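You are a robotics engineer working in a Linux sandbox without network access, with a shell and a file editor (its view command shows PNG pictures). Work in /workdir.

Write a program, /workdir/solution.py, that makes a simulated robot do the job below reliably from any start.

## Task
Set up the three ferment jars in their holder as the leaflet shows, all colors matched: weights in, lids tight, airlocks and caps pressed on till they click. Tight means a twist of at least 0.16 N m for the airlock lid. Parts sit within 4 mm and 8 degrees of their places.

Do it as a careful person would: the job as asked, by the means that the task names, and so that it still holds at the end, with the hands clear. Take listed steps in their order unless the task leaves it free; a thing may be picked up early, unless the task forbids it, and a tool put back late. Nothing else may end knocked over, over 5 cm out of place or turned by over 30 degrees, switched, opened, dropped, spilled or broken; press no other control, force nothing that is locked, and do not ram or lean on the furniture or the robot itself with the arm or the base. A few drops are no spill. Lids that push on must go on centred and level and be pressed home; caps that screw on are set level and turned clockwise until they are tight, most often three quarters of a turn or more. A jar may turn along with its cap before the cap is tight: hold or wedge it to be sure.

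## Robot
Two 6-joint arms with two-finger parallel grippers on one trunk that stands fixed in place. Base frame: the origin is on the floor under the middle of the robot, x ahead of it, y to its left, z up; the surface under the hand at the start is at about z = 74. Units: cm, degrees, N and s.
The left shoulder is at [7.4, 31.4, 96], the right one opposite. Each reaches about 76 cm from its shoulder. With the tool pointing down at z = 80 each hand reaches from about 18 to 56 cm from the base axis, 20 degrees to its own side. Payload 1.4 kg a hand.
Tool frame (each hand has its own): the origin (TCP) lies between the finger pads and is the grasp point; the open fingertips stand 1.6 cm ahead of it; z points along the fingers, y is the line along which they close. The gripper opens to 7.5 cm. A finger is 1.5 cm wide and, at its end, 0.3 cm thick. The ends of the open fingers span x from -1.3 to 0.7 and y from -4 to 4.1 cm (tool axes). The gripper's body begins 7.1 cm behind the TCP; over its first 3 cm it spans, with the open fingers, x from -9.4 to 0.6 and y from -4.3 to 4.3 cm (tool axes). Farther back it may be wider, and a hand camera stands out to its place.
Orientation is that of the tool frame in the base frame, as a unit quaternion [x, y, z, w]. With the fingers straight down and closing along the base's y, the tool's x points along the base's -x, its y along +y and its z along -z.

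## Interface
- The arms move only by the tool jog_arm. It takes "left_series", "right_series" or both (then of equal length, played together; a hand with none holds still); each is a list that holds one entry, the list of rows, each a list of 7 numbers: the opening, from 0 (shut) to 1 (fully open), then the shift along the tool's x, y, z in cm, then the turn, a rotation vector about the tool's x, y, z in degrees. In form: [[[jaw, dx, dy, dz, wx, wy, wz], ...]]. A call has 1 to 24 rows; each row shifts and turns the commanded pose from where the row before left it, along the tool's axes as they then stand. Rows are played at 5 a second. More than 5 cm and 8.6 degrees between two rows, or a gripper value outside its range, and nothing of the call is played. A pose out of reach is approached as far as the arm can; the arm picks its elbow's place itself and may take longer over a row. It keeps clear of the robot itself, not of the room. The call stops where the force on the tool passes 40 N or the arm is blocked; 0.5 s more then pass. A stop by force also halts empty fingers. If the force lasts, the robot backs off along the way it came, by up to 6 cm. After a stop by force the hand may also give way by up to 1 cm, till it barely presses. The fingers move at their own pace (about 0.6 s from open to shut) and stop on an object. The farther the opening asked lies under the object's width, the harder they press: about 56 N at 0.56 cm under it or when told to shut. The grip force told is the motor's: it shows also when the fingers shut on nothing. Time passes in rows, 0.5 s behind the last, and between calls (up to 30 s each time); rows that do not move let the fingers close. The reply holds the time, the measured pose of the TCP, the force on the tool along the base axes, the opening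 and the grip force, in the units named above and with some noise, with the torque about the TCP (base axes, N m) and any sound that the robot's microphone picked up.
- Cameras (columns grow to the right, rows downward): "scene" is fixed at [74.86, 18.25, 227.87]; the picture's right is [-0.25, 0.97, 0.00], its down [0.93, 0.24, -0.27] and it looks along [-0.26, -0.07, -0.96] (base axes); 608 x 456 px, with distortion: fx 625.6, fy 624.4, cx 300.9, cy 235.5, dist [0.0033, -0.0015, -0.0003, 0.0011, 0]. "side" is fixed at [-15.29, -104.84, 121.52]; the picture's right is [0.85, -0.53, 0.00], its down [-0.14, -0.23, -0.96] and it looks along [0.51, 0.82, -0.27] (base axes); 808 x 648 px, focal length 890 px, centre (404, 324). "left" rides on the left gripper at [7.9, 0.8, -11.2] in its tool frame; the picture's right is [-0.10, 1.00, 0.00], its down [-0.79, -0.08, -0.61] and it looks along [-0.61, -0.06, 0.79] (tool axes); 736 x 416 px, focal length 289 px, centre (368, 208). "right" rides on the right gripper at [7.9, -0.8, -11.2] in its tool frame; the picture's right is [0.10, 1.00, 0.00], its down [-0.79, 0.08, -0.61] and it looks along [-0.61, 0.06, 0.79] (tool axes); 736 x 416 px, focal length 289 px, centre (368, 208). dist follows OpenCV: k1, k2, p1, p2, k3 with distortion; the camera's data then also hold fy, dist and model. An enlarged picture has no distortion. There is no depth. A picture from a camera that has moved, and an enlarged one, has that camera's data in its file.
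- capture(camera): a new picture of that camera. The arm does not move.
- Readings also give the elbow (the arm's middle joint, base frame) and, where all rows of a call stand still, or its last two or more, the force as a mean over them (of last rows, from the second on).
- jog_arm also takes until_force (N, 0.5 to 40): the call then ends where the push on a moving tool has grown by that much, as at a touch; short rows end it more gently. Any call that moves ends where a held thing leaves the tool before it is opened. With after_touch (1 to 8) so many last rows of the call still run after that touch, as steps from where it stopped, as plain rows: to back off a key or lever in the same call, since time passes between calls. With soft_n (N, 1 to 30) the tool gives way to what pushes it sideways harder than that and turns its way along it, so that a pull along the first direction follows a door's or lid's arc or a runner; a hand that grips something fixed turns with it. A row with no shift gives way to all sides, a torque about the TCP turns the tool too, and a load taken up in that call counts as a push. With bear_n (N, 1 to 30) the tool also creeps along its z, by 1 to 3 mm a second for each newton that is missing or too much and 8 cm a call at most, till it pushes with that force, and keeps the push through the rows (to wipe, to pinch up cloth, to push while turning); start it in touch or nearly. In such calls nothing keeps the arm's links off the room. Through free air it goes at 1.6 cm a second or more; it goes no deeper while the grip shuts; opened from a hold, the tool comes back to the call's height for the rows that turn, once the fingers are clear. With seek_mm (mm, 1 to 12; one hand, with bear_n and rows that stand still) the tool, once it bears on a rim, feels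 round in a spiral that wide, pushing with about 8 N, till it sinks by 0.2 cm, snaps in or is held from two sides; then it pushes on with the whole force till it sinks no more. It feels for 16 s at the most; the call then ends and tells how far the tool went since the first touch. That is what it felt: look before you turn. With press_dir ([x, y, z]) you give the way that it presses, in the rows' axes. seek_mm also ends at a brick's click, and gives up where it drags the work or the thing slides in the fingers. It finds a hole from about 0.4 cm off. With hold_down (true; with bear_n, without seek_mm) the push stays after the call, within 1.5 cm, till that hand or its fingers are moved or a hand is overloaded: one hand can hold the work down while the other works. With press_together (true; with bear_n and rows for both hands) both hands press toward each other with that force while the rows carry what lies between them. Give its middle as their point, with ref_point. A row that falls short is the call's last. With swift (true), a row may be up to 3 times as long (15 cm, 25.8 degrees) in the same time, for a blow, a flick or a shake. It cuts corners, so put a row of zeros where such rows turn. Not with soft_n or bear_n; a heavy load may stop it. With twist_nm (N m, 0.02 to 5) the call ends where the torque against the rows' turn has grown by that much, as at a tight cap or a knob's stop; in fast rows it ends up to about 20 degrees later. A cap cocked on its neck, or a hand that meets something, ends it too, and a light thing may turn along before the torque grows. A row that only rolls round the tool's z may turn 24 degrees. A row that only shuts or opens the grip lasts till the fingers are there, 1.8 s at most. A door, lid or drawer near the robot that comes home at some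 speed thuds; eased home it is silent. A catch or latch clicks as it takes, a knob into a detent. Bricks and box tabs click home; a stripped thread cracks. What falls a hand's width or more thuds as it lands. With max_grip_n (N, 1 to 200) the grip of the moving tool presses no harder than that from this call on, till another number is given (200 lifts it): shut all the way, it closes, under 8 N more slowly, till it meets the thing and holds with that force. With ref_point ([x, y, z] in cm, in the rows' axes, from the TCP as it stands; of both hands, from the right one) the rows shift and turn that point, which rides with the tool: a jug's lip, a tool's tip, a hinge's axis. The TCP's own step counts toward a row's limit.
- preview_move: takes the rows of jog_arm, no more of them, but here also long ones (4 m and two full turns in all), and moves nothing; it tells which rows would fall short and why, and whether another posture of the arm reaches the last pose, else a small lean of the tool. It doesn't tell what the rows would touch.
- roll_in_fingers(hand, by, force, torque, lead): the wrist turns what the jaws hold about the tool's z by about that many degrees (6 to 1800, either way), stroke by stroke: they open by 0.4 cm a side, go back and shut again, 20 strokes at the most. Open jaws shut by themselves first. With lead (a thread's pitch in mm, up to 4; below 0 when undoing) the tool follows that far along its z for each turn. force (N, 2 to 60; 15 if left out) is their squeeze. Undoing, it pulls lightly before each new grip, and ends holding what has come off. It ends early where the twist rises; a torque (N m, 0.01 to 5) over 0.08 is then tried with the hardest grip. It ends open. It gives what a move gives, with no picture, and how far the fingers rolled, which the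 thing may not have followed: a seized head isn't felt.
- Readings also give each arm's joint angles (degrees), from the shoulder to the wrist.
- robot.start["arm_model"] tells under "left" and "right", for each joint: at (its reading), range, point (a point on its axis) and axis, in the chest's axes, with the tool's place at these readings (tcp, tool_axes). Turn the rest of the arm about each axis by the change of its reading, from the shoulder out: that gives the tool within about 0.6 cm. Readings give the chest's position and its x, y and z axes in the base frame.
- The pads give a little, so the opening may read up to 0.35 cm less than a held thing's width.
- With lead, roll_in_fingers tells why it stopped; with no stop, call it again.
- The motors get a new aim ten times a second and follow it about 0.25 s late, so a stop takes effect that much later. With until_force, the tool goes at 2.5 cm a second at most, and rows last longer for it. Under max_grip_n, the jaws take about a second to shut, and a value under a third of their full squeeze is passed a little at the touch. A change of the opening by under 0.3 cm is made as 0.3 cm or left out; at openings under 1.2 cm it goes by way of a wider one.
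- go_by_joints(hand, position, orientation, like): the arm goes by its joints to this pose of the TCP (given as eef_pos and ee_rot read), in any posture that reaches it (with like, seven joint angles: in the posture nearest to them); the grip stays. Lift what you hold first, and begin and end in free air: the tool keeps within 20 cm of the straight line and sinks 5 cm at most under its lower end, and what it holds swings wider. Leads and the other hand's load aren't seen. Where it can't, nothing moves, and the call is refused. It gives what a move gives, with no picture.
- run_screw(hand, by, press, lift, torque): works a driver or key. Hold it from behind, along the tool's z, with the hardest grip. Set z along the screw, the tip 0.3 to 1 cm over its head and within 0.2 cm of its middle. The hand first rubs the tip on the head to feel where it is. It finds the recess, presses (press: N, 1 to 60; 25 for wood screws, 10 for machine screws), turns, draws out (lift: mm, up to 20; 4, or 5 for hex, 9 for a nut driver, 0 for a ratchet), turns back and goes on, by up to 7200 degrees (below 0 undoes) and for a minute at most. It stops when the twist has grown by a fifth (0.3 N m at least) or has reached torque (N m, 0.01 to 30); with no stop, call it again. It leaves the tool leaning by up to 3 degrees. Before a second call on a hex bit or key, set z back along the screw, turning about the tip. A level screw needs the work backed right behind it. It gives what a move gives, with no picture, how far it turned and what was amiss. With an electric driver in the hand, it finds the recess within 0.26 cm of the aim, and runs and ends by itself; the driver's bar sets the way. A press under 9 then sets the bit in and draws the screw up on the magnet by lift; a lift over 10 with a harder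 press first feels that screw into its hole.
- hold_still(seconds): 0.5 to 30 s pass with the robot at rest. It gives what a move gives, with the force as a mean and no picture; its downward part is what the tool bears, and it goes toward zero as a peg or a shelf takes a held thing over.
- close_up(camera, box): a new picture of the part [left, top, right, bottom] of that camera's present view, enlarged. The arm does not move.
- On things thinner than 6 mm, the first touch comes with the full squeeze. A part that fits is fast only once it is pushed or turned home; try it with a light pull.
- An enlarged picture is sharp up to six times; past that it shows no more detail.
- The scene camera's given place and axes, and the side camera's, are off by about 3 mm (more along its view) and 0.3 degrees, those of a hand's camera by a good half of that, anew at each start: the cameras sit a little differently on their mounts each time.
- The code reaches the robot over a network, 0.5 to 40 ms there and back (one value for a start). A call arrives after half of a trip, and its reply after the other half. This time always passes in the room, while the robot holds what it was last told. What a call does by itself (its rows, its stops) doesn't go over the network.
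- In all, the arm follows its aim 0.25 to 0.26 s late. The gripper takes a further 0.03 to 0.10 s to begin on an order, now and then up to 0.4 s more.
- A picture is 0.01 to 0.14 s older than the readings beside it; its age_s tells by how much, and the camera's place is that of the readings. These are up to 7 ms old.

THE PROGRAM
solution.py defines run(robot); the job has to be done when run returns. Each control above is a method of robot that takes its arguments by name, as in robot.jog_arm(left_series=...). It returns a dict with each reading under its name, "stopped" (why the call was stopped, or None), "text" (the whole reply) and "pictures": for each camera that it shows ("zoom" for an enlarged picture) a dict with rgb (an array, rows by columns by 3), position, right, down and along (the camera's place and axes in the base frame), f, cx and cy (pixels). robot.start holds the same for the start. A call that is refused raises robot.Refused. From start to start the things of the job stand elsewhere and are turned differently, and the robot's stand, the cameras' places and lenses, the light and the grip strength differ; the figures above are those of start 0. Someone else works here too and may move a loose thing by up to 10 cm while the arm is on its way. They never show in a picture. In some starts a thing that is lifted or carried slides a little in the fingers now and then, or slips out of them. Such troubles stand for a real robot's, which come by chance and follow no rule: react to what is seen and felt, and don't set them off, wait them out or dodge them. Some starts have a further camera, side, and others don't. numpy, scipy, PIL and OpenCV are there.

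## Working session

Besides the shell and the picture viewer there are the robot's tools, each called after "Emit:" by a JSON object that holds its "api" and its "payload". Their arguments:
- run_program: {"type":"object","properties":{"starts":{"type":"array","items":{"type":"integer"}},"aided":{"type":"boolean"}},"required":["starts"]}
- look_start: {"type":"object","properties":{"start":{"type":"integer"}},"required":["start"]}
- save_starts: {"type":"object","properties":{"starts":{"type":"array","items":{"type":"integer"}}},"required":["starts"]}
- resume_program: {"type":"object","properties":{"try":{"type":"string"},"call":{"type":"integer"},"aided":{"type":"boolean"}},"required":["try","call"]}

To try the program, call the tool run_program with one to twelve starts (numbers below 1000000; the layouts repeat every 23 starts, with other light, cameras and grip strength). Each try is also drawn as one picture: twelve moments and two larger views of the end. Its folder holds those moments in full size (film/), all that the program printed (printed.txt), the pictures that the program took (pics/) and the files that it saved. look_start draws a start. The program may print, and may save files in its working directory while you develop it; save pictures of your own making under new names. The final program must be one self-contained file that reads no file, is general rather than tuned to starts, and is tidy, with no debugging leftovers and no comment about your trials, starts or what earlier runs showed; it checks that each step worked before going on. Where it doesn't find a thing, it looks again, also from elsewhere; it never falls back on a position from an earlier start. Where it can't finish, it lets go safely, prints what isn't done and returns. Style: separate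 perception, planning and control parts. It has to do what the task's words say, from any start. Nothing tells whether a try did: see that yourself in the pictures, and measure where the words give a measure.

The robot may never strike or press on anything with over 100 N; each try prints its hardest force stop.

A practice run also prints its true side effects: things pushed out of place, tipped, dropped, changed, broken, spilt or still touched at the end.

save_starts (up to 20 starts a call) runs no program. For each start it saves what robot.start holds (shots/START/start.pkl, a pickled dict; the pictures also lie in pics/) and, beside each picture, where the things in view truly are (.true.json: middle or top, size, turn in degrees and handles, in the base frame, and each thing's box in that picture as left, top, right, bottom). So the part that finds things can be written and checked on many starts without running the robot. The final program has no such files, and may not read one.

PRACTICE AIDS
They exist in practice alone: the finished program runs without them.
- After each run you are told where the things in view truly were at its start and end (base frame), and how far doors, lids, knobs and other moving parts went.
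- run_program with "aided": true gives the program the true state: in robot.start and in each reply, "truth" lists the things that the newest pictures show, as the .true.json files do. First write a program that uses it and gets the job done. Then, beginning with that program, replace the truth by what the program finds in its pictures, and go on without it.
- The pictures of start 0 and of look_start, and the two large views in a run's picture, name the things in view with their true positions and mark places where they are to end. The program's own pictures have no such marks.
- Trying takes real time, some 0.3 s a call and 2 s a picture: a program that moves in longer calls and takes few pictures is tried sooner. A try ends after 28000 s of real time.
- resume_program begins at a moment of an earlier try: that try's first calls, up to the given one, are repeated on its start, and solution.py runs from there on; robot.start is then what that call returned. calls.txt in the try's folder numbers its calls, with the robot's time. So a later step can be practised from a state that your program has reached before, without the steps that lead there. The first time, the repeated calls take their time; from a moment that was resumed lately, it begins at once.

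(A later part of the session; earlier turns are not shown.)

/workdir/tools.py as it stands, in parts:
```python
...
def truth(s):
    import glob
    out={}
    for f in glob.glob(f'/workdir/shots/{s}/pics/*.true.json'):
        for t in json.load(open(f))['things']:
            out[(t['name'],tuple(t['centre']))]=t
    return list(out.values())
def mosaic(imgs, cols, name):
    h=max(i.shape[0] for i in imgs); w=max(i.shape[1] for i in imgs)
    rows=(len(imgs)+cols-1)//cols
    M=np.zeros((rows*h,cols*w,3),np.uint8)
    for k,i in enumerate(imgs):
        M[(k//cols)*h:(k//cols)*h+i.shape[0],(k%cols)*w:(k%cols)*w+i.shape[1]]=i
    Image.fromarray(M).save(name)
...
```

```bash
cd /workdir && cat src/e_model.py
```

```text
# ======================================================================================
# Perception: what is known of the table and of where the hands and cameras truly are
# ======================================================================================

COLOURS = ('green', 'purple', 'orange')
SHAPES = {
    'holder': holder_shape(), 'jar tray': tray_shape(10, 13),
    'parts tray': tray_shape(11, 13, STANDS), 'leaflet': leaflet_shape(),
    'jar': jar_shape(), 'weight': weight_shape(), 'lid': lid_shape(), 'airlock': airlock_shape(), 'cap': cap_shape(),
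}


class Thing:
    """A thing on the table. Its pose is kept relative to its base: a hand, another thing or nothing."""

    def __init__(self, kind, colour=None, T=None):
        self.kind, self.colour, self.shape = kind, colour, SHAPES[kind]
        self.base, self.local = None, T

    def __str__(self):
        return f'{self.colour} {self.kind}' if self.colour else self.kind

    @property
    def T(self):
        return self.local if self.base is None or self.local is None else self.base.T @ self.local

    @T.setter
    def T(self, T):
        self.local = T if self.base is None else inv(self.base.T) @ T

    def attach(self, base):
        T, self.base = self.T, base
        self.T = T


class Calibration:
    """A Kalman filter over the errors of the cameras' poses and the places of the large flat things.

    An arm's errors are offsets of its six joints, of its base and of its tool.
    """

    ARM = np.r_[[1.3 * DEG] * 6, [0.8] * 3, [0.4 * DEG] * 3, [0.2] * 3, [0.4 * DEG] * 3]
    SCENE = np.r_[0.4, 0.4, 0.8, [0.35 * DEG] * 3]
    PLANAR = [0, 1, 5]

    def __init__(self, landmarks):
        deviations = {'left': self.ARM, 'right': self.ARM, 'scene': self.SCENE}
        deviations.update({thing: np.array([1.0, 1.0, 3 * DEG]) for thing in landmarks})
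        ends = np.cumsum([len(d) for d in deviations.values()])
        self.index = {key: np.arange(end - len(d), end) for (key, d), end in zip(deviations.items(), ends)}
        self.covariance = np.diag(np.concatenate(list(deviations.values())) ** 2)
        self.errors = {key: np.zeros(len(deviations[key])) for key in ('left', 'right', 'scene')}

    def loosen(self, thing, shift, turn):
        """Allows for the thing having moved by about that much (cm, degrees)."""
        i = self.index[thing]
        self.covariance[i, i] += np.array([shift, shift, turn * DEG]) ** 2

    def _model(self, shot, thing):
        lever = transport(thing.T[:3, 3] - shot.T[:3, 3])
        H = np.zeros((6, len(self.covariance)))
        H[:, self.index[shot.camera.name]] = -lever @ shot.sensitivity()
        if thing in self.index:
            H[self.PLANAR, self.index[thing]] = 1
        play = spread(0.08, 0.2) if shot.hand else spread(0.03, 0.02)
        return H, lever @ np.linalg.inv(play) @ lever.T

    def expectation(self, shot, thing):
        """The covariance of the pose at which this shot will show the thing."""
        H, noise = self._model(shot, thing)
        return H @ self.covariance @ H.T + noise

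    def update(self, shot, thing, fit):
        H, noise = self._model(shot, thing)
        prior = H @ self.covariance @ H.T + noise
        gain = self.covariance @ H.T @ np.linalg.inv(prior)
        step = gain @ difference(fit.T, thing.T)
        self.covariance -= gain @ (prior - np.linalg.inv(np.linalg.inv(prior) + fit.information)) @ gain.T
        for key, i in self.index.items():
            if key in self.errors:
                self.errors[key] += step[i]
            else:
                key.T = stepped(key.T, np.eye(6)[:, self.PLANAR] @ step[i])


class SceneCamera:
    """The fixed camera, described like an arm that never moves."""

    name, q, width, mount = 'scene', None, None, np.eye(4)

    def __init__(self, picture, calibration):
        self.given, self.errors = View(picture).camera, calibration.errors['scene']

    def pose_at(self, _):
        return stepped(self.given, self.errors)

    def sensitivity(self, _):
        return np.eye(6)


class Shot:
    """A picture and the posture it was taken in, so that its camera's pose follows the calibration."""

    def __init__(self, camera, picture):
        self.camera, self.q, self._view = camera, camera.q, View(picture)
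        self.hand = None if camera.width is None else gripper_shape(camera.width)

    @property
    def T(self):
        return self.camera.pose_at(self.q)

    def sensitivity(self):
        return self.camera.sensitivity(self.q)

    def view(self, things=()):
        """The picture, with the hand and these things as what may hide others."""
        self._view.camera = self.T @ self.camera.mount
        self._view.blockers = [(thing.shape, thing.T) for thing in things] + [(self.hand, self.T)] * bool(self.hand)
        return self._view


def ground_height(points, boards):
    """The height of the table, or of the tray or holder, under each point."""
    height = np.full(points.shape[:-1], TABLE)
    for board in boards:
        x, y, top = BOARD_SIZES[board.kind]
        inside = (np.abs(apply(inv(board.T), points)[..., :2]) < (x / 2, y / 2)).all(-1)
        height = np.where(inside, TABLE + top, height)
    return height


def resting_pose(shape, T, boards):
    """The pose near T in which the thing's middle lies lowest: level, or tipped over the edge of a board."""
    middle = apply(T, shape.middle)
    points = apply(T, shape.skin) - middle
    points = points[points[:, 2] < points[:, 2].min() + 1.3]
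    ground = ground_height(points + middle, boards)
    if np.ptp(ground) == 0:
        return shifted(T, UP * (ground[0] - points[:, 2].min() - middle[2]))
    points = points[::len(points) // 250 + 1]
    tips = np.array([np.zeros(3)] + [level(a * DEG) * tip * DEG for tip in range(3, 25, 3) for a in range(0, 360, 30)])
    moved = points @ Rotation.from_rotvec(tips).as_matrix().transpose(0, 2, 1)
    heights = (ground_height(moved + middle, boards) - moved[..., 2]).max(1)
    best = (heights + 0.1 * np.linalg.norm(tips, axis=1)).argmin()
    return shifted(turned(T, tips[best], middle), UP * (heights[best] - middle[2]))


def candidate_poses(thing, spot, floor):
    """The ways in which a thing may lie with its coloured part at that spot."""
    if thing.kind == 'airlock':
        turns = [rot(UP * yaw * DEG) @ rot((0, 90 * DEG, 0)) for yaw in range(0, 360, 15)]
        return [pose(np.r_[spot[:2], floor + thing.shape.radius] - 2.5 * R[:, 2], R) for R in turns]
    yaws = range(0, 90, 15) if thing.kind == 'jar' else [0]
    return [pose((*spot[:2], floor), rot(UP * yaw * DEG)) for yaw in yaws]


def pose_doubt(thing, T, shift, height, tilt, spin):
    """The information matrix for a thing at about T. A round thing's turn about its axis is left alone."""
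    if thing.kind != 'airlock' or T[2, 2] > 0.7:
        turn = spread(1, (tilt, tilt, spin if thing.kind == 'jar' else 0.5), T[:3, :3])[3:, 3:]
    else:
        aside = unit(np.cross(UP, T[:3, 2]))
        turn = spread(1, (tilt, spin, 0.5), np.column_stack([aside, np.cross(T[:3, 2], aside), T[:3, 2]]))[3:, 3:]
    information = spread((shift, shift, height), 1)
    information[3:, 3:] = turn
    lever = transport(T[:3, :3] @ thing.shape.middle)
    return lever.T @ information @ lever


def find_part(sights, thing, world):
    """Looks for a thing among what the known things leave unexplained. Gives its pose and a score up to 1."""
    known = world.known([thing])
    boards = [other for other in known if other.kind in BOARD_SIZES]
    for sight in sights:
        sight.account_for(known)
    z = TABLE + {'jar': 5.0, 'airlock': 2.4}.get(thing.kind, 1.6)
    matches = []
    for spot in colour_spots(sights, own_paint(thing), z, 5, world.holder):
        matches += match_paints(sights, thing, candidate_poses(thing, spot, ground_height(spot, boards)), spot, 2.0)
    solid = [other for other in known if other not in boards]
    room = clearance(np.array([T for _, T in matches] + [np.eye(4)]), thing.shape.extent[::4], solid, False)
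    matches = [(score + 0.3 * min(0, spare + 0.6), T, False) for (score, T), spare in zip(matches, room)]
    for tray in boards if thing.kind == 'airlock' else ():
        for x, y in STANDS if tray.kind == 'parts tray' else ():
            T = tray.T @ pose((x, y, STAND_SEAT))
            matches += [(*match, True) for match in match_paints(sights, thing, [T], T[:3, 3] + 3 * UP, 0.3)]
    matches.sort(key=lambda match: -match[0])
    guesses = []
    for score, T, in_stand in matches[:10]:
        if score < max(0.0, matches[0][0] - 0.12):
            break
        nudges = [] if in_stand else [np.zeros(3)] + [0.6 * level(a * DEG) for a in range(0, 360, 90)]
        for rest in [shifted(resting_pose(thing.shape, shifted(T, nudge), boards), -nudge) for nudge in nudges] or [T]:
            gaps = [np.abs(difference(rest, other)) / np.r_[1.5, 1.5, 0.5, [8 * DEG] * 2, 20 * DEG] for _, other in guesses]
            if len(guesses) < 5 and all(gap.max() > 1 for gap in gaps):
                guesses.append((score, rest))
    best = (0.0, None)
    for score, T in guesses:
        views = clearest_views([sight.shot.view(known) for sight in sights], thing.shape, T)
        fit = search_pose(views, thing.shape, T, pose_doubt(thing, T, 0.35, 0.15, 3, 7), 0.3, 1, 400)
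        best = max(best, ((score + fit.merit) / 2, fit.T), key=lambda pair: pair[0])
    return best[::-1]


def clearest_views(views, shape, T, count=4):
    """The views that show the most of a shape, in the most detail."""
    points = apply(T, shape.extent[::3])
    worth = [view.shows(points).mean() ** 2 * view.scale(T[:3, 3]) for view in views]
    return [views[i] for i in np.argsort(worth)[::-1][:count] if worth[i] >= 0.3 * max(worth)]


class World:
    """The things of the job, each with its pose once it has been found."""

    KINDS = ('jar', 'weight', 'lid', 'airlock', 'cap')

    def __init__(self):
        self.holder, self.leaflet = Thing('holder'), Thing('leaflet')
        self.trays = [Thing('parts tray'), Thing('jar tray')]
        self.boards = [self.holder, *self.trays]
        self.parts = {kind: [Thing(kind, None if kind == 'weight' else colour) for colour in COLOURS]
                      for kind in self.KINDS}
        self.things = [*self.boards, self.leaflet, *itertools.chain(*self.parts.values())]

    def known(self, but=()):
        return [thing for thing in self.things if thing.local is not None and thing not in but]

    def missing(self):
        return [thing for thing in self.things if thing.local is None]


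class Eyes:
    """Takes pictures and keeps the world and the calibration up to date with them."""

    def __init__(self, robot, world, calibration):
        self.robot, self.world, self.calibration = robot, world, calibration
        self.scene = SceneCamera(robot.start['pictures']['scene'], calibration)
        self.gains = {}

    def shoot(self, camera, points=None, most=3.0):
        """A picture; enlarged, by most at the most, to what it takes to show these points."""
        if points is None:
            picture = self.robot.capture(camera=camera.name)['pictures'][camera.name]
        else:
            view = View(self.robot.start['pictures'][camera.name], camera.pose_at(camera.q) @ camera.mount)
            size = np.array(view.size, float)
            pixels = np.clip(view.project(points), 0, size)
            span = size * np.clip((np.ptp(pixels, axis=0) / size).max(), 1 / most, 1)
            low = np.clip((pixels.min(0) + pixels.max(0) - span) / 2, 0, size - span)
            corners = [int(value) for value in np.r_[low, low + span]]
            picture = self.robot.close_up(camera=camera.name, box=corners)['pictures']['zoom']
        if camera is not self.scene:
            camera.locate(View(picture).camera @ inv(camera.mount))
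        return Shot(camera, picture)

    def overview(self):
        """Enlarged pictures of the whole table from the fixed camera."""
        return [self.shoot(self.scene, box((22, y, TABLE), (76, y + 44, TABLE + 2)), 4) for y in (-52, -14, 24)]

    def sights(self, shots):
        for name in {shot.camera.name for shot in shots} - set(self.gains):
            self.gains[name] = colour_balance([shot.view() for shot in shots if shot.camera.name == name])
        return [Sight(shot, self.gains[shot.camera.name]) for shot in shots]

    def calibrate(self, shots, boards=None):
        """Refines the cameras' poses and the boards' places, beginning with the most telling pictures."""
        boards = [board for board in boards or self.world.boards if board.local is not None]
        pairs = []
        for shot, board in itertools.product(shots, boards):
            length = seen_edges(shot.view(self.world.known([board])), board.shape, board.T, 1.0)[3].sum()
            pairs += [(length + 1000 * (shot.hand is None), shot, board)] * int(length > 35)
        scores = {}
        for _, shot, board in sorted(pairs, key=lambda pair: -pair[0]):
            doubt = self.calibration.expectation(shot, board)
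            wide = np.sqrt(np.diag(doubt)[:2].max()) > 0.5
            fit = search_pose([shot.view(self.world.known([board]))], board.shape, board.T, np.linalg.inv(doubt),
                              0.5, *((3, 2000) if wide else (1, 300)))
            scores[board] = max(scores.get(board, 0), fit.merit)
            if fit.merit > 0.4 and fit.surprise < 30:
                self.calibration.update(shot, board, fit)
        return scores

    def find_boards(self, sights):
        """Finds those of the holder and the trays that are missing, with the camera that shows them best."""
        world = self.world
        cameras = [[s for s in sights if s.shot.camera.name == name] for name in ('scene', 'left', 'right')]
        for board in (board for board in world.boards if board.local is None):
            x, y, top = BOARD_SIZES[board.kind]
            pattern, yaws = (HOLDER_PATTERN, 360) if board is world.holder else (board_pattern(x / 2, y / 2), 180)
            taken = [other.T for other in world.boards if other.local is not None]
            best = (None, 0.25)
            for own in filter(None, cameras):
                found = find_flat(own, pattern, TABLE + top, np.arange(0, yaws, 6) * DEG, taken)
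                best = max(best, found, key=lambda pair: pair[1])
                if best[1] > 0.4:
                    break
            board.T = best[0]
            self.calibration.loosen(board, 1.0, 2.0)
        if all(tray.local is not None for tray in world.trays) and 'trays' not in self.gains:
            self.tell_trays_apart(sights)

    def tell_trays_apart(self, sights):
        """The trays differ in their width and in the stands that one of them has."""
        places, merits, poses = [tray.T for tray in self.world.trays], {}, {}
        for (i, tray), (j, place) in itertools.product(enumerate(self.world.trays), enumerate(places)):
            views = clearest_views([sight.shot.view() for sight in sights], tray.shape, place, 3)
            merits[i, j] = -1
            for T in (place @ pose(rotation=rot(UP * k * np.pi / 2)) for k in range(4)):
                merit = sum(search_pose([view], tray.shape, T, spread((1, 1, 0.4), (1, 1, 2)), 0.6, 1, 500).score for view in views)
                if merit > merits[i, j]:
                    merits[i, j], poses[i, j] = merit, T
        swap = int(merits[0, 1] + merits[1, 0] > merits[0, 0] + merits[1, 1])
        for i, tray in enumerate(self.world.trays):
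            tray.T = poses[i, i ^ swap]

    def find_leaflet(self, sights):
        leaflet = self.world.leaflet
        near = [sight for sight in sights if sight.shot.hand]
        T, score = find_flat(near, LEAFLET_PATTERN, TABLE + 0.3, np.arange(-45, 46, 3) * DEG)
        if score > 0.3:
            views = clearest_views([sight.shot.view() for sight in near], leaflet.shape, T)
            leaflet.T = search_pose(views, leaflet.shape, T, spread((0.5, 1.5, 0.05), (0.1, 0.1, 1.5)), 1.0, 2, 600).T

    def find_parts(self, sights, parts):
        for part in sorted(parts, key=lambda part: -part.shape.radius):
            T, score = find_part(sights, part, self.world)
            part.score = score
            if score > 0.2:
                part.base, part.T = None, T

    def make_out(self, shots):
        """Finds whatever is still missing in these pictures."""
        world, sights = self.world, self.sights(shots)
        self.find_boards(sights)
        self.calibrate(shots)
        for sight in sights:
            sight.account_for(())
        if world.leaflet.local is None:
            self.find_leaflet(sights)
        self.find_parts(sights, [thing for thing in world.missing() if thing.kind in world.KINDS])
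```

```bash
cd /workdir && cat src/f_plan.py src/g_control.py; cat solution.py; cat tools.py; cat exp_parts.py
```

```text
# ======================================================================================
# Planning: kinematics, clearance and routes
# ======================================================================================

class Chain:
    """The kinematics of one arm as its readings have it. Joint angles may come in batches."""

    def __init__(self, model, chest):
        real = [i for i, (low, high) in enumerate(model['range']) if high > low]
        self.real = real
        self.limits = np.radians(model['range'])[real]
        self.points = np.array(model['point'])[real] + chest
        self.axes = unit(np.array(model['axis'])[real])
        u, _, vt = np.linalg.svd(np.array(model['tool_axes']).T)
        self.tool = pose(np.array(model['tcp']) + chest, u @ vt)
        self.tool, self.points, axes = self.frames(-np.radians(model['at'])[real])
        self.axes, self.tool[:3, :3] = np.round(axes), np.round(self.tool[:3, :3])
        self.wrist = np.array([self.points[5, 0], self.points[0, 1], self.points[5, 2]])
        self.points[4:] = self.wrist

    def frames(self, q):
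        """The tool's pose, and a point and the axis of each joint."""
        q = np.asarray(q, float)
        T = np.broadcast_to(np.eye(4), q.shape[:-1] + (4, 4))
        points, axes = [], []
        for i, (point, axis) in enumerate(zip(self.points, self.axes)):
            points.append(T[..., :3, :3] @ point + T[..., :3, 3])
            axes.append(T[..., :3, :3] @ axis)
            K, angle = np.cross(np.eye(3), axis), q[..., i, None, None]
            turn = np.zeros_like(T) + np.eye(4)
            turn[..., :3, :3] += np.sin(angle) * K + (1 - np.cos(angle)) * K @ K
            turn[..., :3, 3] = point - turn[..., :3, :3] @ point
            T = T @ turn
        return T @ self.tool, np.stack(points, -2), np.stack(axes, -2)

    def forward(self, q):
        return self.frames(q)[0]

    def jacobian(self, q, point=None):
        T, points, axes = self.frames(q)
        return np.c_[np.cross(axes, (T[:3, 3] if point is None else point) - points), axes].T

    def inverse(self, T):
        """The joint angles with the elbow up; not-a-number where the arm is too short."""
        base, shoulder, elbow, forearm = self.points[:4]
        wrist = T[..., :3, :3] @ apply(inv(self.tool), self.wrist) + T[..., :3, 3] - base
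        bearing = np.arctan2(wrist[..., 1], wrist[..., 0])
        z = T[..., :3, 2]
        ahead = z[..., 0] * np.cos(bearing) + z[..., 1] * np.sin(bearing)
        aside = z[..., 1] * np.cos(bearing) - z[..., 0] * np.sin(bearing)
        pitch = np.arctan2(ahead, z[..., 2]) % (2 * np.pi)

        def flat(v):
            return v[2] + 1j * v[0]

        goal = (wrist[..., 2] + 1j * np.hypot(wrist[..., 0], wrist[..., 1]) - flat(shoulder - base)
                - flat(self.wrist - forearm) * np.exp(1j * pitch))
        upper, lower = flat(elbow - shoulder), flat(forearm - elbow)
        cosine = (np.abs(goal) ** 2 - abs(upper) ** 2 - abs(lower) ** 2) / (2 * abs(upper * lower))
        with np.errstate(invalid='ignore'):
            bend = np.arccos(cosine) - np.angle(lower / upper)
            lean = np.angle(goal / (upper + lower * np.exp(1j * bend)))
        q = np.stack([bearing * self.axes[0, 2], lean, bend, pitch - lean - bend,
                      np.arccos(np.clip(aside * self.tool[1, 2], -1, 1)), 0 * bearing], -1)
        rest = np.swapaxes(self.forward(q)[..., :3, :3], -1, -2) @ T[..., :3, :3]
        q[..., 5] = np.arctan2(rest[..., 1, 0], rest[..., 0, 0]) * (self.axes[5] @ self.tool[:3, 2])
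        return q

    def strain(self, q):
        """How awkward a posture is: 0 at ease, growing near the joints' ends and the arm's full stretch."""
        low = np.maximum(self.limits[:, 0], np.radians([-180, -180, 22, -180, 25, -180]))
        high = np.minimum(self.limits[:, 1], np.radians([180, 180, 165, 180, 155, 180]))
        room = np.minimum(q - low, high - q) / DEG
        comfort = np.array([20, 20, 45, 12, 35, 25])
        with np.errstate(invalid='ignore'):
            cost = (np.maximum(0, 1 - room / comfort) ** 2 * [1, 1, 3, 1, 1, 1]).sum(-1)
            return np.where((room > 1.5).all(-1), cost, np.inf)


def hand_rotation(yaw, tilt, lean=0.0):
    """Fingers down with the camera behind them; tilt swings them ahead, lean to their left (radians)."""
    return rot(UP * yaw) @ rot((lean, 0, 0)) @ rot((0, -tilt, 0)) @ np.diag([-1.0, 1, -1])


class HandPoints:
    """Points all over the hand in its tool frame, to measure its clearance."""

    def __init__(self):
        hulls = gripper_shape(0).hulls
        finger = np.vstack([surface_points(hulls[2], 0.7), hulls[2].points, surface_points(hulls[3], 1.5)])
        self.fingers = np.vstack([finger, finger * (1, -1, 1)])
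        self.sides = np.repeat([[0, 0.5, 0], [0, -0.5, 0]], len(finger), axis=0)
        camera = Convex(box((6.7, -2.1, -13.2), (9.7, 2.1, -10.2)))
        stick = Convex(box((-1.5, -1.2, -12.2), (6.7, 1.2, -11.2)))
        self.body = np.vstack([surface_points(hulls[4], 2.0), surface_points(hulls[5], 3.0),
                               surface_points(camera, 1.3), surface_points(stick, 2.0)])

    def at(self, width):
        return np.vstack([self.fingers + self.sides * width, self.body])


HAND_POINTS = HandPoints()
PLATFORM = Convex(box((-15, -45, 60), (15.5, 45, 89)))


def clearance(poses, points, things, table=True):
    """For each pose, the least distance from the points, carried at that pose, to the things."""
    world = points @ poses[:, :3, :3].transpose(0, 2, 1) + poses[:, None, :3, 3]
    least = np.minimum(3.0, world[..., 2].min(1) - TABLE if table else np.full(len(poses), 3.0))
    low, high = world.min(1) - 3, world.max(1) + 3
    for hull, T in [(PLATFORM, np.eye(4))] + [(hull, thing.T) for thing in things for hull in thing.shape.hulls]:
        corners = apply(T, hull.points)
        first, last = corners.min(0), corners.max(0)
        near = np.flatnonzero(((low < last) & (high > first)).all(1))
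        rows, columns = np.nonzero(((world[near] > first - 3) & (world[near] < last + 3)).all(2))
        if len(rows):
            np.minimum.at(least, near[rows], hull.distance(apply(inv(T), world[near[rows], columns])))
    return least


def straight(A, B, step=1.0, turn=5 * DEG):
    """Poses from A (left out) to B along a straight line."""
    d = difference(B, A)
    count = int(max(np.linalg.norm(d[:3]) / step, np.linalg.norm(d[3:]) / turn) - 1e-6) + 1
    return np.array([stepped(A, d * k / count) for k in range(1, count + 1)])


def plan_route(arm, goal, points, things):
    """Joint angles that lead up, across and down to the goal, as low as is clear of the things."""
    start, end = arm.T, arm.joints_for(goal)
    if not np.isfinite(arm.chain.strain(end)):
        return None
    count = int(max(np.abs(end - arm.q).max() / (5 * DEG), np.linalg.norm(goal[:3, 3] - start[:3, 3]) / 1.5)) + 2
    across = arm.pose_at(np.linspace(arm.q, end, count))
    allowed = clearance(np.array([start, goal]), points, things)
    best = (-np.inf, None)
    for height in np.r_[0, np.arange(min(start[2, 3], goal[2, 3]) + 1.5, 108, 1.5)]:
        raised = across.copy()
        raised[:, 2, 3] = np.maximum(raised[:, 2, 3], height)
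        path = np.concatenate([straight(start, raised[0], 1.5), raised[1:], straight(raised[-1], goal, 1.5)])
        for _ in range(16):
            short = ~np.isfinite(arm.chain.strain(arm.joints_for(path)))
            path[short, :3, 3] -= 0.7 * unit((path[short, :3, 3] - arm.chain.points[0]) * (1, 1, 0))
        if short[1:].any():
            continue
        away = np.linalg.norm(path[:, None, :3, 3] - [start[:3, 3], goal[:3, 3]], axis=2)
        needed = np.minimum(1.6, (allowed - 0.25 + 0.15 * np.maximum(away - 4, 0)).min(1))
        spare = (clearance(path, points, things) - needed).min()
        best = max(best, (spare, arm.joints_for(path[int(short[0]):])), key=lambda pair: pair[0])
        if spare >= 0:
            break
    return best[1] if best[0] > -0.8 else None


# ======================================================================================
# Control: one arm, with soft joints that stick
# ======================================================================================

class Trouble(Exception):
    """A step did not go as meant."""


class Arm:
    """Drives an arm through the angles that its joints aim at, and tells where its hand truly is."""

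    STIFFNESS = np.array([7500, 7000, 7000, 1300, 1300, 1300.0])        # N cm per radian
    FRICTION = np.radians([0.18, 0.62, 0.22, 0.38, 0.42, 0.33])         # how far a joint trails its aim
    SCATTER = np.radians([0.09, 0.12, 0.1, 0.13, 0.13, 0.13])           # how well it makes a small step
    OPEN = 7.5

    def __init__(self, robot, name, calibration):
        self.robot, self.name, self.errors = robot, name, calibration.errors[name]
        self.chain = Chain(robot.start['arm_model'][name], np.array(robot.start['chest position']))
        self.read(robot.start)
        self.aim = self.q.copy()
        self.lead = np.array([-self.FRICTION, self.FRICTION])
        self.opening = self.width
        self.load = 0.0
        self.sounds = []
        self.mount = inv(self.chain.forward(self.q)) @ View(robot.start['pictures'][name]).camera

    def read(self, reply):
        def get(key):
            return np.array(reply[f'{self.name}_{key}'], float)

        self.q = np.radians(get('joint angles'))[self.chain.real]
        self.locate(pose(get('eef_pos'), Rotation.from_quat(get('ee_rot')).as_matrix()))
        self.width = float(get('width'))
        self.force = get('mean force' if f'{self.name}_mean force' in reply else 'ft_force')
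        self.torque = get('ft_torque')
        self.reply = reply

    def locate(self, reading):
        """Refines the joint angles by a reading of the tool's pose."""
        weight = 1 / np.r_[[0.012] * 3, [0.05 * DEG] * 3]
        J = self.chain.jacobian(self.q) * weight[:, None]
        gap = difference(reading, self.chain.forward(self.q)) * weight
        self.q = self.q + np.linalg.solve(J.T @ J + np.eye(6) / (0.04 * DEG) ** 2, J.T @ gap)

    # ---- where the hand truly is

    def _corrections(self):
        e = self.errors
        return shifted(turned(np.eye(4), e[9:12], self.chain.points[0]), e[6:9]), pose(e[12:15], rot(e[15:]))

    def pose_at(self, q):
        base, tool = self._corrections()
        return base @ self.chain.forward(q + self.errors[:6]) @ tool

    def joints_for(self, T):
        base, tool = self._corrections()
        return self.chain.inverse(inv(base) @ T @ inv(tool)) - self.errors[:6]

    @property
    def T(self):
        return self.pose_at(self.q)

    def sensitivity(self, q):
        """How the hand's true pose changes with each of the arm's errors."""
        T = self.pose_at(q)
        return np.c_[self.chain.jacobian(q), transport(T[:3, 3] - self.chain.points[0]),
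                     np.kron(np.eye(2), T[:3, :3])]

    def strain(self, T):
        return self.chain.strain(self.joints_for(T))

    # ---- motion

    def give(self, force, point=None, torque=(0, 0, 0), q=None):
        """How far the joints must aim beyond their angles for the hand to exert this force and torque."""
        J = self.chain.jacobian(self.q if q is None else q, point)
        return J.T @ np.r_[force, np.multiply(torque, 100)] / self.STIFFNESS

    def play(self, aims, **options):
        """Sends these aims, one row each, and more where they lie far apart. Returns why it stopped, if so."""
        rows, before = [], self.chain.forward(self.aim)
        for aim in aims:
            d = difference(self.chain.forward(aim), before)
            count = int(max(np.linalg.norm(d[:3]) / 4.4, np.linalg.norm(d[3:]) / (7.8 * DEG))) + 1
            for after in self.chain.forward(np.linspace(self.aim, aim, count + 1)[1:]):
                step = inv(before) @ after
                rows.append([float(np.clip(self.opening / self.OPEN, 0, 1)), *step[:3, 3].tolist(),
                             *(rotvec(step) / DEG).tolist()])
                before = after
            self.aim = np.array(aim)
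        for first in range(0, len(rows), 24):
            self.read(self.robot.jog_arm(**{f'{self.name}_series': [rows[first:first + 24]]}, **options))
            if self.reply['stopped']:
                self.aim = self.q - self.give(self.force, torque=self.torque)
                return self.reply['stopped']
        return None

    def follow(self, path, press=0.0, free=True, **options):
        """Takes the joints through these angles, each led by as much as friction and load hold it back."""
        aims, before, sense = [], self.q, np.zeros(6, int)
        lead = self.aim - self.q - self.give(UP * self.load)
        lead = np.clip(lead, *self.lead)
        for k, q in enumerate(path):
            moves = np.abs(q - before) > 0.04 * DEG
            sense = np.where(moves, np.sign(q - before), sense).astype(int)
            lead = np.where(moves, self.lead[(sense > 0).astype(int), range(6)], lead)
            before = np.where(moves, q, before)
            aims.append(q + lead + self.give(UP * (self.load - press * (k + 1) / len(path)), q=q))
        stopped = self.play(aims, **options)
        if stopped:
            raise Trouble(f'the {self.name} arm was stopped ({stopped})')
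        if free:
            miss = np.clip(path[-1] - self.q, -self.FRICTION, self.FRICTION) * (sense != 0)
            self.lead += np.where([sense < 0, sense > 0], 0.6, 0.15) * miss
            middle = self.lead.mean(0)
            half = np.clip(self.lead[1] - middle, 0.6 * self.FRICTION, 1.7 * self.FRICTION)
            self.lead = np.array([middle - half, middle + half])

    def travel(self, path, step=3.5):
        """Follows a long path of joint angles at an even pace, with a gentle start and end."""
        path = np.vstack([self.q, path])
        poses = self.chain.forward(path)
        steps = np.array([difference(b, a) for a, b in zip(poses, poses[1:])])
        length = np.maximum(np.linalg.norm(steps[:, :3], axis=1) / step, np.linalg.norm(steps[:, 3:], axis=1) / (7 * DEG))
        along = np.r_[0, np.cumsum(length + 1e-6)]
        pace = np.r_[0.4, 0.8, np.ones(max(0, int(along[-1] - 1.3))), 0.7, 0.3]
        at = np.cumsum(pace) / pace.sum() * along[-1]
        self.follow(np.array([np.interp(at, along, joint) for joint in path.T]).T)

    def line(self, goal, step=1.2, **options):
        """Moves the hand straight to a pose."""
        path = self.joints_for(straight(self.T, goal, step, 6 * DEG))
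        if not np.isfinite(path).all():
            raise Trouble(f'the {self.name} arm cannot reach there')
        self.follow(path, **options)

    def settle(self, goal, point=None, across=0.05, height=0.2, turn=0.7, tries=6):
        """Nudges the fewest joints till a point that rides with the hand is within these bounds of its goal."""
        local = np.zeros(3) if point is None else apply(inv(self.T), point)
        weight = 1 / np.r_[across, across, height, [turn * DEG] * 3]
        for _ in range(tries):
            T = self.T
            gap = np.r_[apply(goal, local) - apply(T, local), difference(goal, T)[3:]] * weight
            if np.abs(gap).max() < 1:
                return True
            J = self.chain.jacobian(self.q, apply(T, local)) * weight[:, None]
            options = []
            for used in map(np.array, itertools.product((0, 1), repeat=6)):
                A = J * used
                step = np.linalg.solve(A.T @ A + np.eye(6) / (3 * DEG) ** 2, A.T @ gap)
                cost = ((gap - A @ step) ** 2).sum() + 0.5 * ((A * self.SCATTER) ** 2).sum()
                options.append((cost if used.any() else np.inf, step))
            self.follow([self.q + min(options, key=lambda option: option[0])[1]])
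        return False

    def set_opening(self, opening, force=None):
        """Moves the fingers while the arm stands still."""
        self.opening = opening
        self.play([self.aim] * 2, **({} if force is None else {'max_grip_n': force}))
import sys; sys.path.insert(0,'/workdir')
from lib import *
import pickle
def run(robot):
    cal=Calibration([]); log=[]
    arms=[Arm(robot,n,cal) for n in('left','right')]
    base=View(robot.start['pictures']['scene'])
    for y0,y1 in((-52,-8),(-14,30),(24,68)):
        px=base.project(box((30,y0,74),(74,y1,76))); lo=np.maximum(px.min(0),0); hi=np.minimum(px.max(0),base.size)
        r=robot.close_up(camera='scene',box=[int(lo[0]),int(lo[1]),int(hi[0]),int(hi[1])])
        log.append(dict(cam='scene',pic=r['pictures']['zoom'],truth=r.get('truth')))
    for arm,side in zip(arms,(1,-1)):
        home=arm.q.copy()
        for b,r,z,t in((18,37,100,20),(-8,32,97,3),(-30,38,100,20)):
            b=b*side*DEG; T=pose(arm.chain.points[0]*(1,1,0)+r*level(b)+z*UP,hand_rotation(b,t*DEG))
            arm.opening=0.5
            arm.travel([arm.joints_for(T)])
            e=difference(T,arm.T); q=arm.q.copy()
            r=robot.capture(camera=arm.name); pic=r['pictures'][arm.name]
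            d=difference(View(pic).camera@inv(arm.mount),arm.chain.forward(q))
            print(arm.name,np.round(e[:3],2),np.round(e[3:]/DEG,1),np.round(d[:3],3),np.round(d[3:]/DEG,2))
            log.append(dict(cam=arm.name,pic=pic,q=q,width=arm.width,truth=r.get('truth')))
        arm.travel([home])
    pickle.dump(dict(start=robot.start,log=log),open('log.pkl','wb'))
import pickle, json, numpy as np, cv2
from PIL import Image
def load(s): return pickle.load(open(f'/workdir/shots/{s}/start.pkl','rb'))
def truth(s):
    import glob
    out={}
    for f in glob.glob(f'/workdir/shots/{s}/pics/*.true.json'):
        for t in json.load(open(f))['things']:
            out[(t['name'],tuple(t['centre']))]=t
    return list(out.values())
def mosaic(imgs, cols, name):
    h=max(i.shape[0] for i in imgs); w=max(i.shape[1] for i in imgs)
    rows=(len(imgs)+cols-1)//cols
    M=np.zeros((rows*h,cols*w,3),np.uint8)
    for k,i in enumerate(imgs):
        M[(k//cols)*h:(k//cols)*h+i.shape[0],(k%cols)*w:(k%cols)*w+i.shape[1]]=i
    Image.fromarray(M).save(name)
def rectify(pic,X,half,ppc=60,ex=None,ey=None,grid=1.0):
    """view of a plane through X (default: vertical, facing the camera) with a cm grid"""
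    X=np.array(X,float)
    if ex is None:
        d=X-pic['position']; ex=np.cross(d,[0,0,1]); ex/=np.linalg.norm(ex); ey=np.array([0,0,-1.])
    a=np.arange(-half[0]*ppc,half[0]*ppc)/ppc; b=np.arange(-half[1]*ppc,half[1]*ppc)/ppc
    P=X+a[None,:,None]*ex+b[:,None,None]*ey-pic['position']; z=P@pic['along']
    u=pic['f']*(P@pic['right'])/z+pic['cx']; v=pic['f']*(P@pic['down'])/z+pic['cy']
    im=cv2.remap(pic['rgb'],u.astype('f4'),v.astype('f4'),cv2.INTER_CUBIC)
    if grid:
        for i in np.arange(-int(half[0]/grid),int(half[0]/grid)+1)*grid:
            for j in np.arange(-int(half[1]/grid),int(half[1]/grid)+1)*grid:
                cv2.circle(im,(int((i+half[0])*ppc),int((j+half[1])*ppc)),2 if i==0 or j==0 else 1,(0,255,255),-1)
    return im
def draw(view,bodies,img=None,col=(0,255,255),k=1,spacing=0.15):
    import lib
    if img is None: img=cv2.resize(view.rgb,None,fx=k,fy=k,interpolation=cv2.INTER_CUBIC)
    for sh,T in bodies:
        _,px,_,w=lib.seen_edges(view,sh,T,spacing)
        for p in px:
            x,y=np.round((p+.5)*k-.5).astype(int)
            if 0<=y<img.shape[0] and 0<=x<img.shape[1]: img[y,x]=col
    return img
def tpose(t):
    import lib
    R=lib.rot([0,0,np.radians(t['yaw'])]); return lib.pose(np.array(t['centre'])-[0,0,t['size'][2]/2],R)
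import sys; sys.path.insert(0,'/workdir')
from tools import *
from lib import *
import time
np.set_printoptions(precision=2,suppress=True,linewidth=170)
class R: pass
def setup(s,run='009'):
    L=pickle.load(open(f'runs/{run}_start{s}/log.pkl','rb')); r=R(); r.start=L['start']
    w=World(); cal=Calibration(w.boards); eyes=Eyes(r,w,cal); cams={n:Arm(r,n,cal) for n in('left','right')}; cams['scene']=eyes.scene
    shots=[]
    for e in L['log']:
        c=cams[e['cam']]
        if e['cam']!='scene': c.q=e['q']; c.width=e['width']; c.locate(View(e['pic']).camera@inv(c.mount))
        shots.append(Shot(c,e['pic']))
    return w,eyes,shots,max([e['truth'] for e in L['log']],key=len)
def named(T):
    cnt={}; out={}
    for t in T:
        n=t['name']; i=cnt[n]=cnt.get(n,-1)+1
        if 'ferment' in n: out[('jar',COLOURS[['cabbage','beet','carrot'].index(n.split()[0])])]=t
        elif n!='jar holder': out[({'pickling weight':'weight','airlock lid':'lid','airlock':'airlock','airlock cap':'cap'}[n],COLOURS[i])]=t
    return out
def report(w,T):
    W=w.holder.T@inv(tpose(T[0])); N=named(T); o=[]
    for kind in w.KINDS:
        for th in w.parts[kind]:
            if th.T is None: o.append(f'{th} NONE {th.score:.2f}'); continue
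            m=apply(inv(W)@th.T,th.shape.middle)
            t=min([t for k,t in N.items() if k[0]==kind and th.colour in(None,k[1])],key=lambda t:np.linalg.norm(t['centre']-m))
            e=np.linalg.norm(m-t['centre']); tl=angle_between(th.T[:3,2],UP)/DEG-t['tilt']; ye=wrap(heading(th.T[:3,0])/DEG-t['yaw'],90) if kind=='jar' else (wrap(heading(th.T[:3,2])/DEG-t['yaw']+90,180) if t['tilt']>60 else 0)
            o.append('%s%.2f'%(kind[0],th.score)+('(%s %.1f/%.0f/%.0f)'%(th.colour,e,tl,ye) if e>.55 or abs(tl)>6 or abs(ye)>7 else ''))
    return ' '.join(o)
if __name__=='__main__':
  for s in map(int,sys.argv[1:]):
    w,eyes,shots,T=setup(s); t0=time.time(); eyes.make_out(shots)
    print(s,difference(w.holder.T,tpose(T[0]))[[0,1,5]]/(1,1,DEG),[t.T[:2,3] for t in w.trays],(inv(w.trays[0].T)@w.leaflet.T)[:2,3],'t=%.1f'%(time.time()-t0))
    print('  ',report(w,T))
    mosaic([draw(x.view(),[(m.shape,m.T) for m in w.known()])[:416] for x in (shots[1],shots[3],shots[4],shots[7],shots[6],shots[8])],2,'tmp/a.png')
```

View /workdir/start0/pics/000_scene.png

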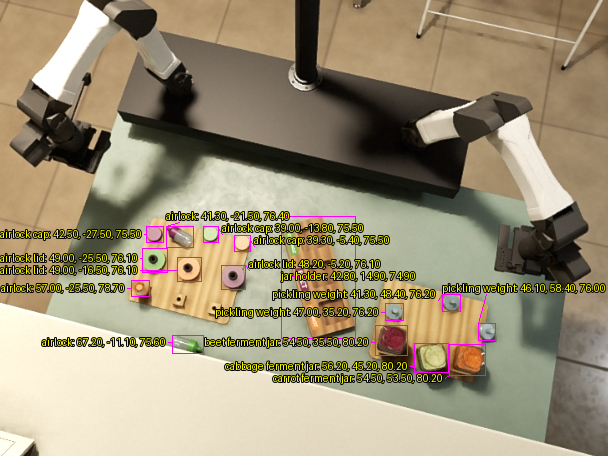

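View /workdir/start0/pics/000_side.png

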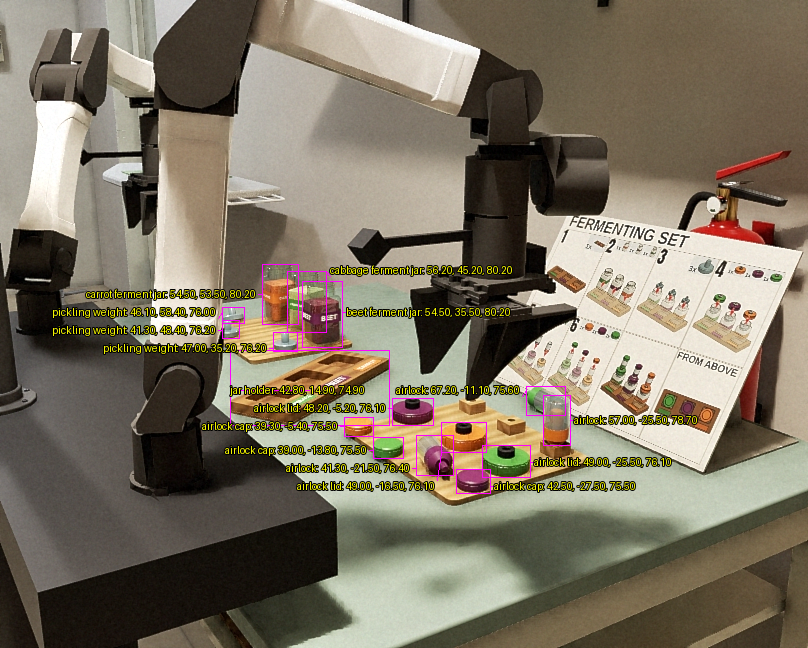

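```bash
cd /workdir && ls runs runs/009_start23 runs/009_start23/* tmp | head -80; python3 -c "
from tools import *
for t in truth(0): print(t)
"; python3 exp_parts.py 24
```

```text
runs/009_start23/calls.txt
runs/009_start23/film.png
runs/009_start23/log.pkl
runs/009_start23/printed.txt
runs/009_start23/solution.py

runs:
003_start9
004_start9
005_start3
006_start20
006_start22
006_start3
007_start0
008_start3
009_start23
009_start24
009_start25
009_start27
009_start28
009_start29
009_start32
009_start33

runs/009_start23:
calls.txt
film
film.png
log.pkl
pics
printed.txt
solution.py

runs/009_start23/film:
00_0s.png
01_0s.png
02_6s.png
03_6s.png
04_6s.png
05_12s.png
06_12s.png
07_17s.png
08_17s.png
09_17s.png
10_17s.png
11_17s.png

runs/009_start23/pics:
000_left.json
000_left.png
000_right.json
000_right.png
000_scene.json
000_scene.png
000_side.json
000_side.png
001_zoom.json
001_zoom.png
002_zoom.json
002_zoom.png
003_zoom.json
003_zoom.png
005_left.json
005_left.png
007_left.json
007_left.png
010_left.json
010_left.png
013_right.json
013_right.png
016_right.json
016_right.png
018_right.json
018_right.png

tmp:
a.png
b.png
cal23.pkl
cal24.pkl
{'name': 'jar holder', 'centre': [42.8, 14.9, 74.9], 'size': [29.0, 11.0, 1.8], 'yaw': 30.0, 'tilt': 0, 'foot_top_z': [74.0, 75.8], 'box': [0, 126, 184, 285]}
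{'name': 'cabbage ferment jar', 'centre': [56.2, 45.2, 80.2], 'size': [5.9, 5.9, 10.8], 'yaw': -157.0, 'tilt': 0, 'foot_top_z': [74.8, 85.6], 'box': [296, 252, 326, 336]}
{'name': 'pickling weight', 'centre': [46.1, 58.4, 76.0], 'size': [4.2, 4.2, 2.9], 'yaw': -155.0, 'tilt': 21, 'foot_top_z': [73.7, 78.4], 'box': [367, 201, 397, 229]}
{'name': 'beet ferment jar', 'centre': [54.5, 35.5, 80.2], 'size': [5.9, 5.9, 10.8], 'yaw': -90.0, 'tilt': 0, 'foot_top_z': [74.8, 85.6]}
{'name': 'pickling weight', 'centre': [41.3, 48.4, 76.2], 'size': [4.2, 4.2, 2.9], 'yaw': 179.0, 'tilt': 0, 'foot_top_z': [74.8, 77.7], 'box': [294, 175, 324, 205]}
{'name': 'carrot ferment jar', 'centre': [54.5, 53.5, 80.2], 'size': [5.9, 5.9, 10.8], 'yaw': -90.0, 'tilt': 0, 'foot_top_z': [74.8, 85.6], 'box': [331, 243, 375, 327]}
{'name': 'pickling weight', 'centre': [47.0, 35.2, 76.2], 'size': [4.2, 4.2, 2.9], 'yaw': 109.0, 'tilt': 0, 'foot_top_z': [74.8, 77.7], 'box': [205, 215, 238, 242]}
{'name': 'airlock lid', 'centre': [49.0, -25.5, 76.1], 'size': [5.8, 5.8, 2.6], 'yaw': 90.0, 'tilt': 0, 'foot_top_z': [74.8, 77.4]}
{'name': 'airlock', 'centre': [67.2, -11.1, 75.6], 'size': [3.2, 3.2, 7.0], 'yaw': 177.0, 'tilt': 90, 'foot_top_z': [73.7, 77.5], 'box': [0, 314, 34, 333]}
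{'name': 'airlock cap', 'centre': [39.0, -13.8, 75.5], 'size': [3.9, 3.9, 1.4], 'yaw': 175.0, 'tilt': 0, 'foot_top_z': [74.8, 76.1]}
{'name': 'airlock lid', 'centre': [48.2, -5.2, 76.1], 'size': [5.8, 5.8, 2.6], 'yaw': 9.0, 'tilt': 0, 'foot_top_z': [74.8, 77.4]}
{'name': 'airlock', 'centre': [41.3, -21.5, 76.4], 'size': [3.2, 3.2, 7.0], 'yaw': 164.0, 'tilt': 90, 'foot_top_z': [74.2, 78.7]}
{'name': 'airlock cap', 'centre': [42.5, -27.5, 75.5], 'size': [3.9, 3.9, 1.4], 'yaw': -3.0, 'tilt': 0, 'foot_top_z': [74.8, 76.1]}
{'name': 'airlock lid', 'centre': [49.0, -16.5, 76.1], 'size': [5.8, 5.8, 2.6], 'yaw': 90.0, 'tilt': 0, 'foot_top_z': [74.8, 77.4]}
{'name': 'airlock', 'centre': [57.0, -25.5, 78.7], 'size': [3.2, 3.2, 7.0], 'yaw': 90.0, 'tilt': 0, 'foot_top_z': [75.2, 82.2]}
{'name': 'airlock cap', 'centre': [39.3, -5.4, 75.5], 'size': [3.9, 3.9, 1.4], 'yaw': 1.0, 'tilt': 0, 'foot_top_z': [74.8, 76.1]}
24 [-0.23 -0.61  0.02] [array([ 53.69, -17.06]), array([53.8 , 43.65])] [19.91 -3.82] t=20.7
   j0.50 j0.42 j0.50 w0.40 w0.37 weight NONE 0.00 l0.54 l0.59 l0.54 a0.50 a0.48 a0.54 c0.52 c0.53 c0.64
```

```bash
cd /workdir && ls runs/004_start9/pics runs/005_start3/pics runs/007_start0/pics | head -80; python3 -c "
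from tools import *
import glob
ims=[np.array(Image.open(f'runs/009_start{s}/pics/{n}').convert('RGB')) for s in (23,28) for n in ('005_left.png','007_left.png','016_right.png')]
mosaic(ims,2,'tmp/a.png')
"
```

```text
runs/004_start9/pics:
000_left.json
000_left.png
000_right.json
000_right.png
000_scene.json
000_scene.png
000_side.json
000_side.png
001_zoom.json
001_zoom.png
002_zoom.json
002_zoom.png
003_zoom.json
003_zoom.png
004_zoom.json
004_zoom.png
005_zoom.json
005_zoom.png
006_zoom.json
006_zoom.png
007_zoom.json
007_zoom.png

runs/005_start3/pics:
000_left.json
000_left.png
000_right.json
000_right.png
000_scene.json
000_scene.png
000_side.json
000_side.png
029_right.json
029_right.png
030_zoom.json
030_zoom.png

runs/007_start0/pics:
000_left.json
000_left.png
000_right.json
000_right.png
000_scene.json
000_scene.png
000_side.json
000_side.png
002_zoom.json
002_zoom.png
003_zoom.json
003_zoom.png
004_zoom.json
004_zoom.png
005_zoom.json
005_zoom.png
006_zoom.json
006_zoom.png
007_zoom.json
007_zoom.png
008_zoom.json
008_zoom.png
009_zoom.json
009_zoom.png
010_zoom.json
010_zoom.png
011_zoom.json
011_zoom.png
012_zoom.json
012_zoom.png
013_zoom.json
013_zoom.png
014_zoom.json
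014_zoom.png
015_zoom.json
015_zoom.png
016_zoom.json
016_zoom.png
017_zoom.json
017_zoom.png
018_zoom.json
```

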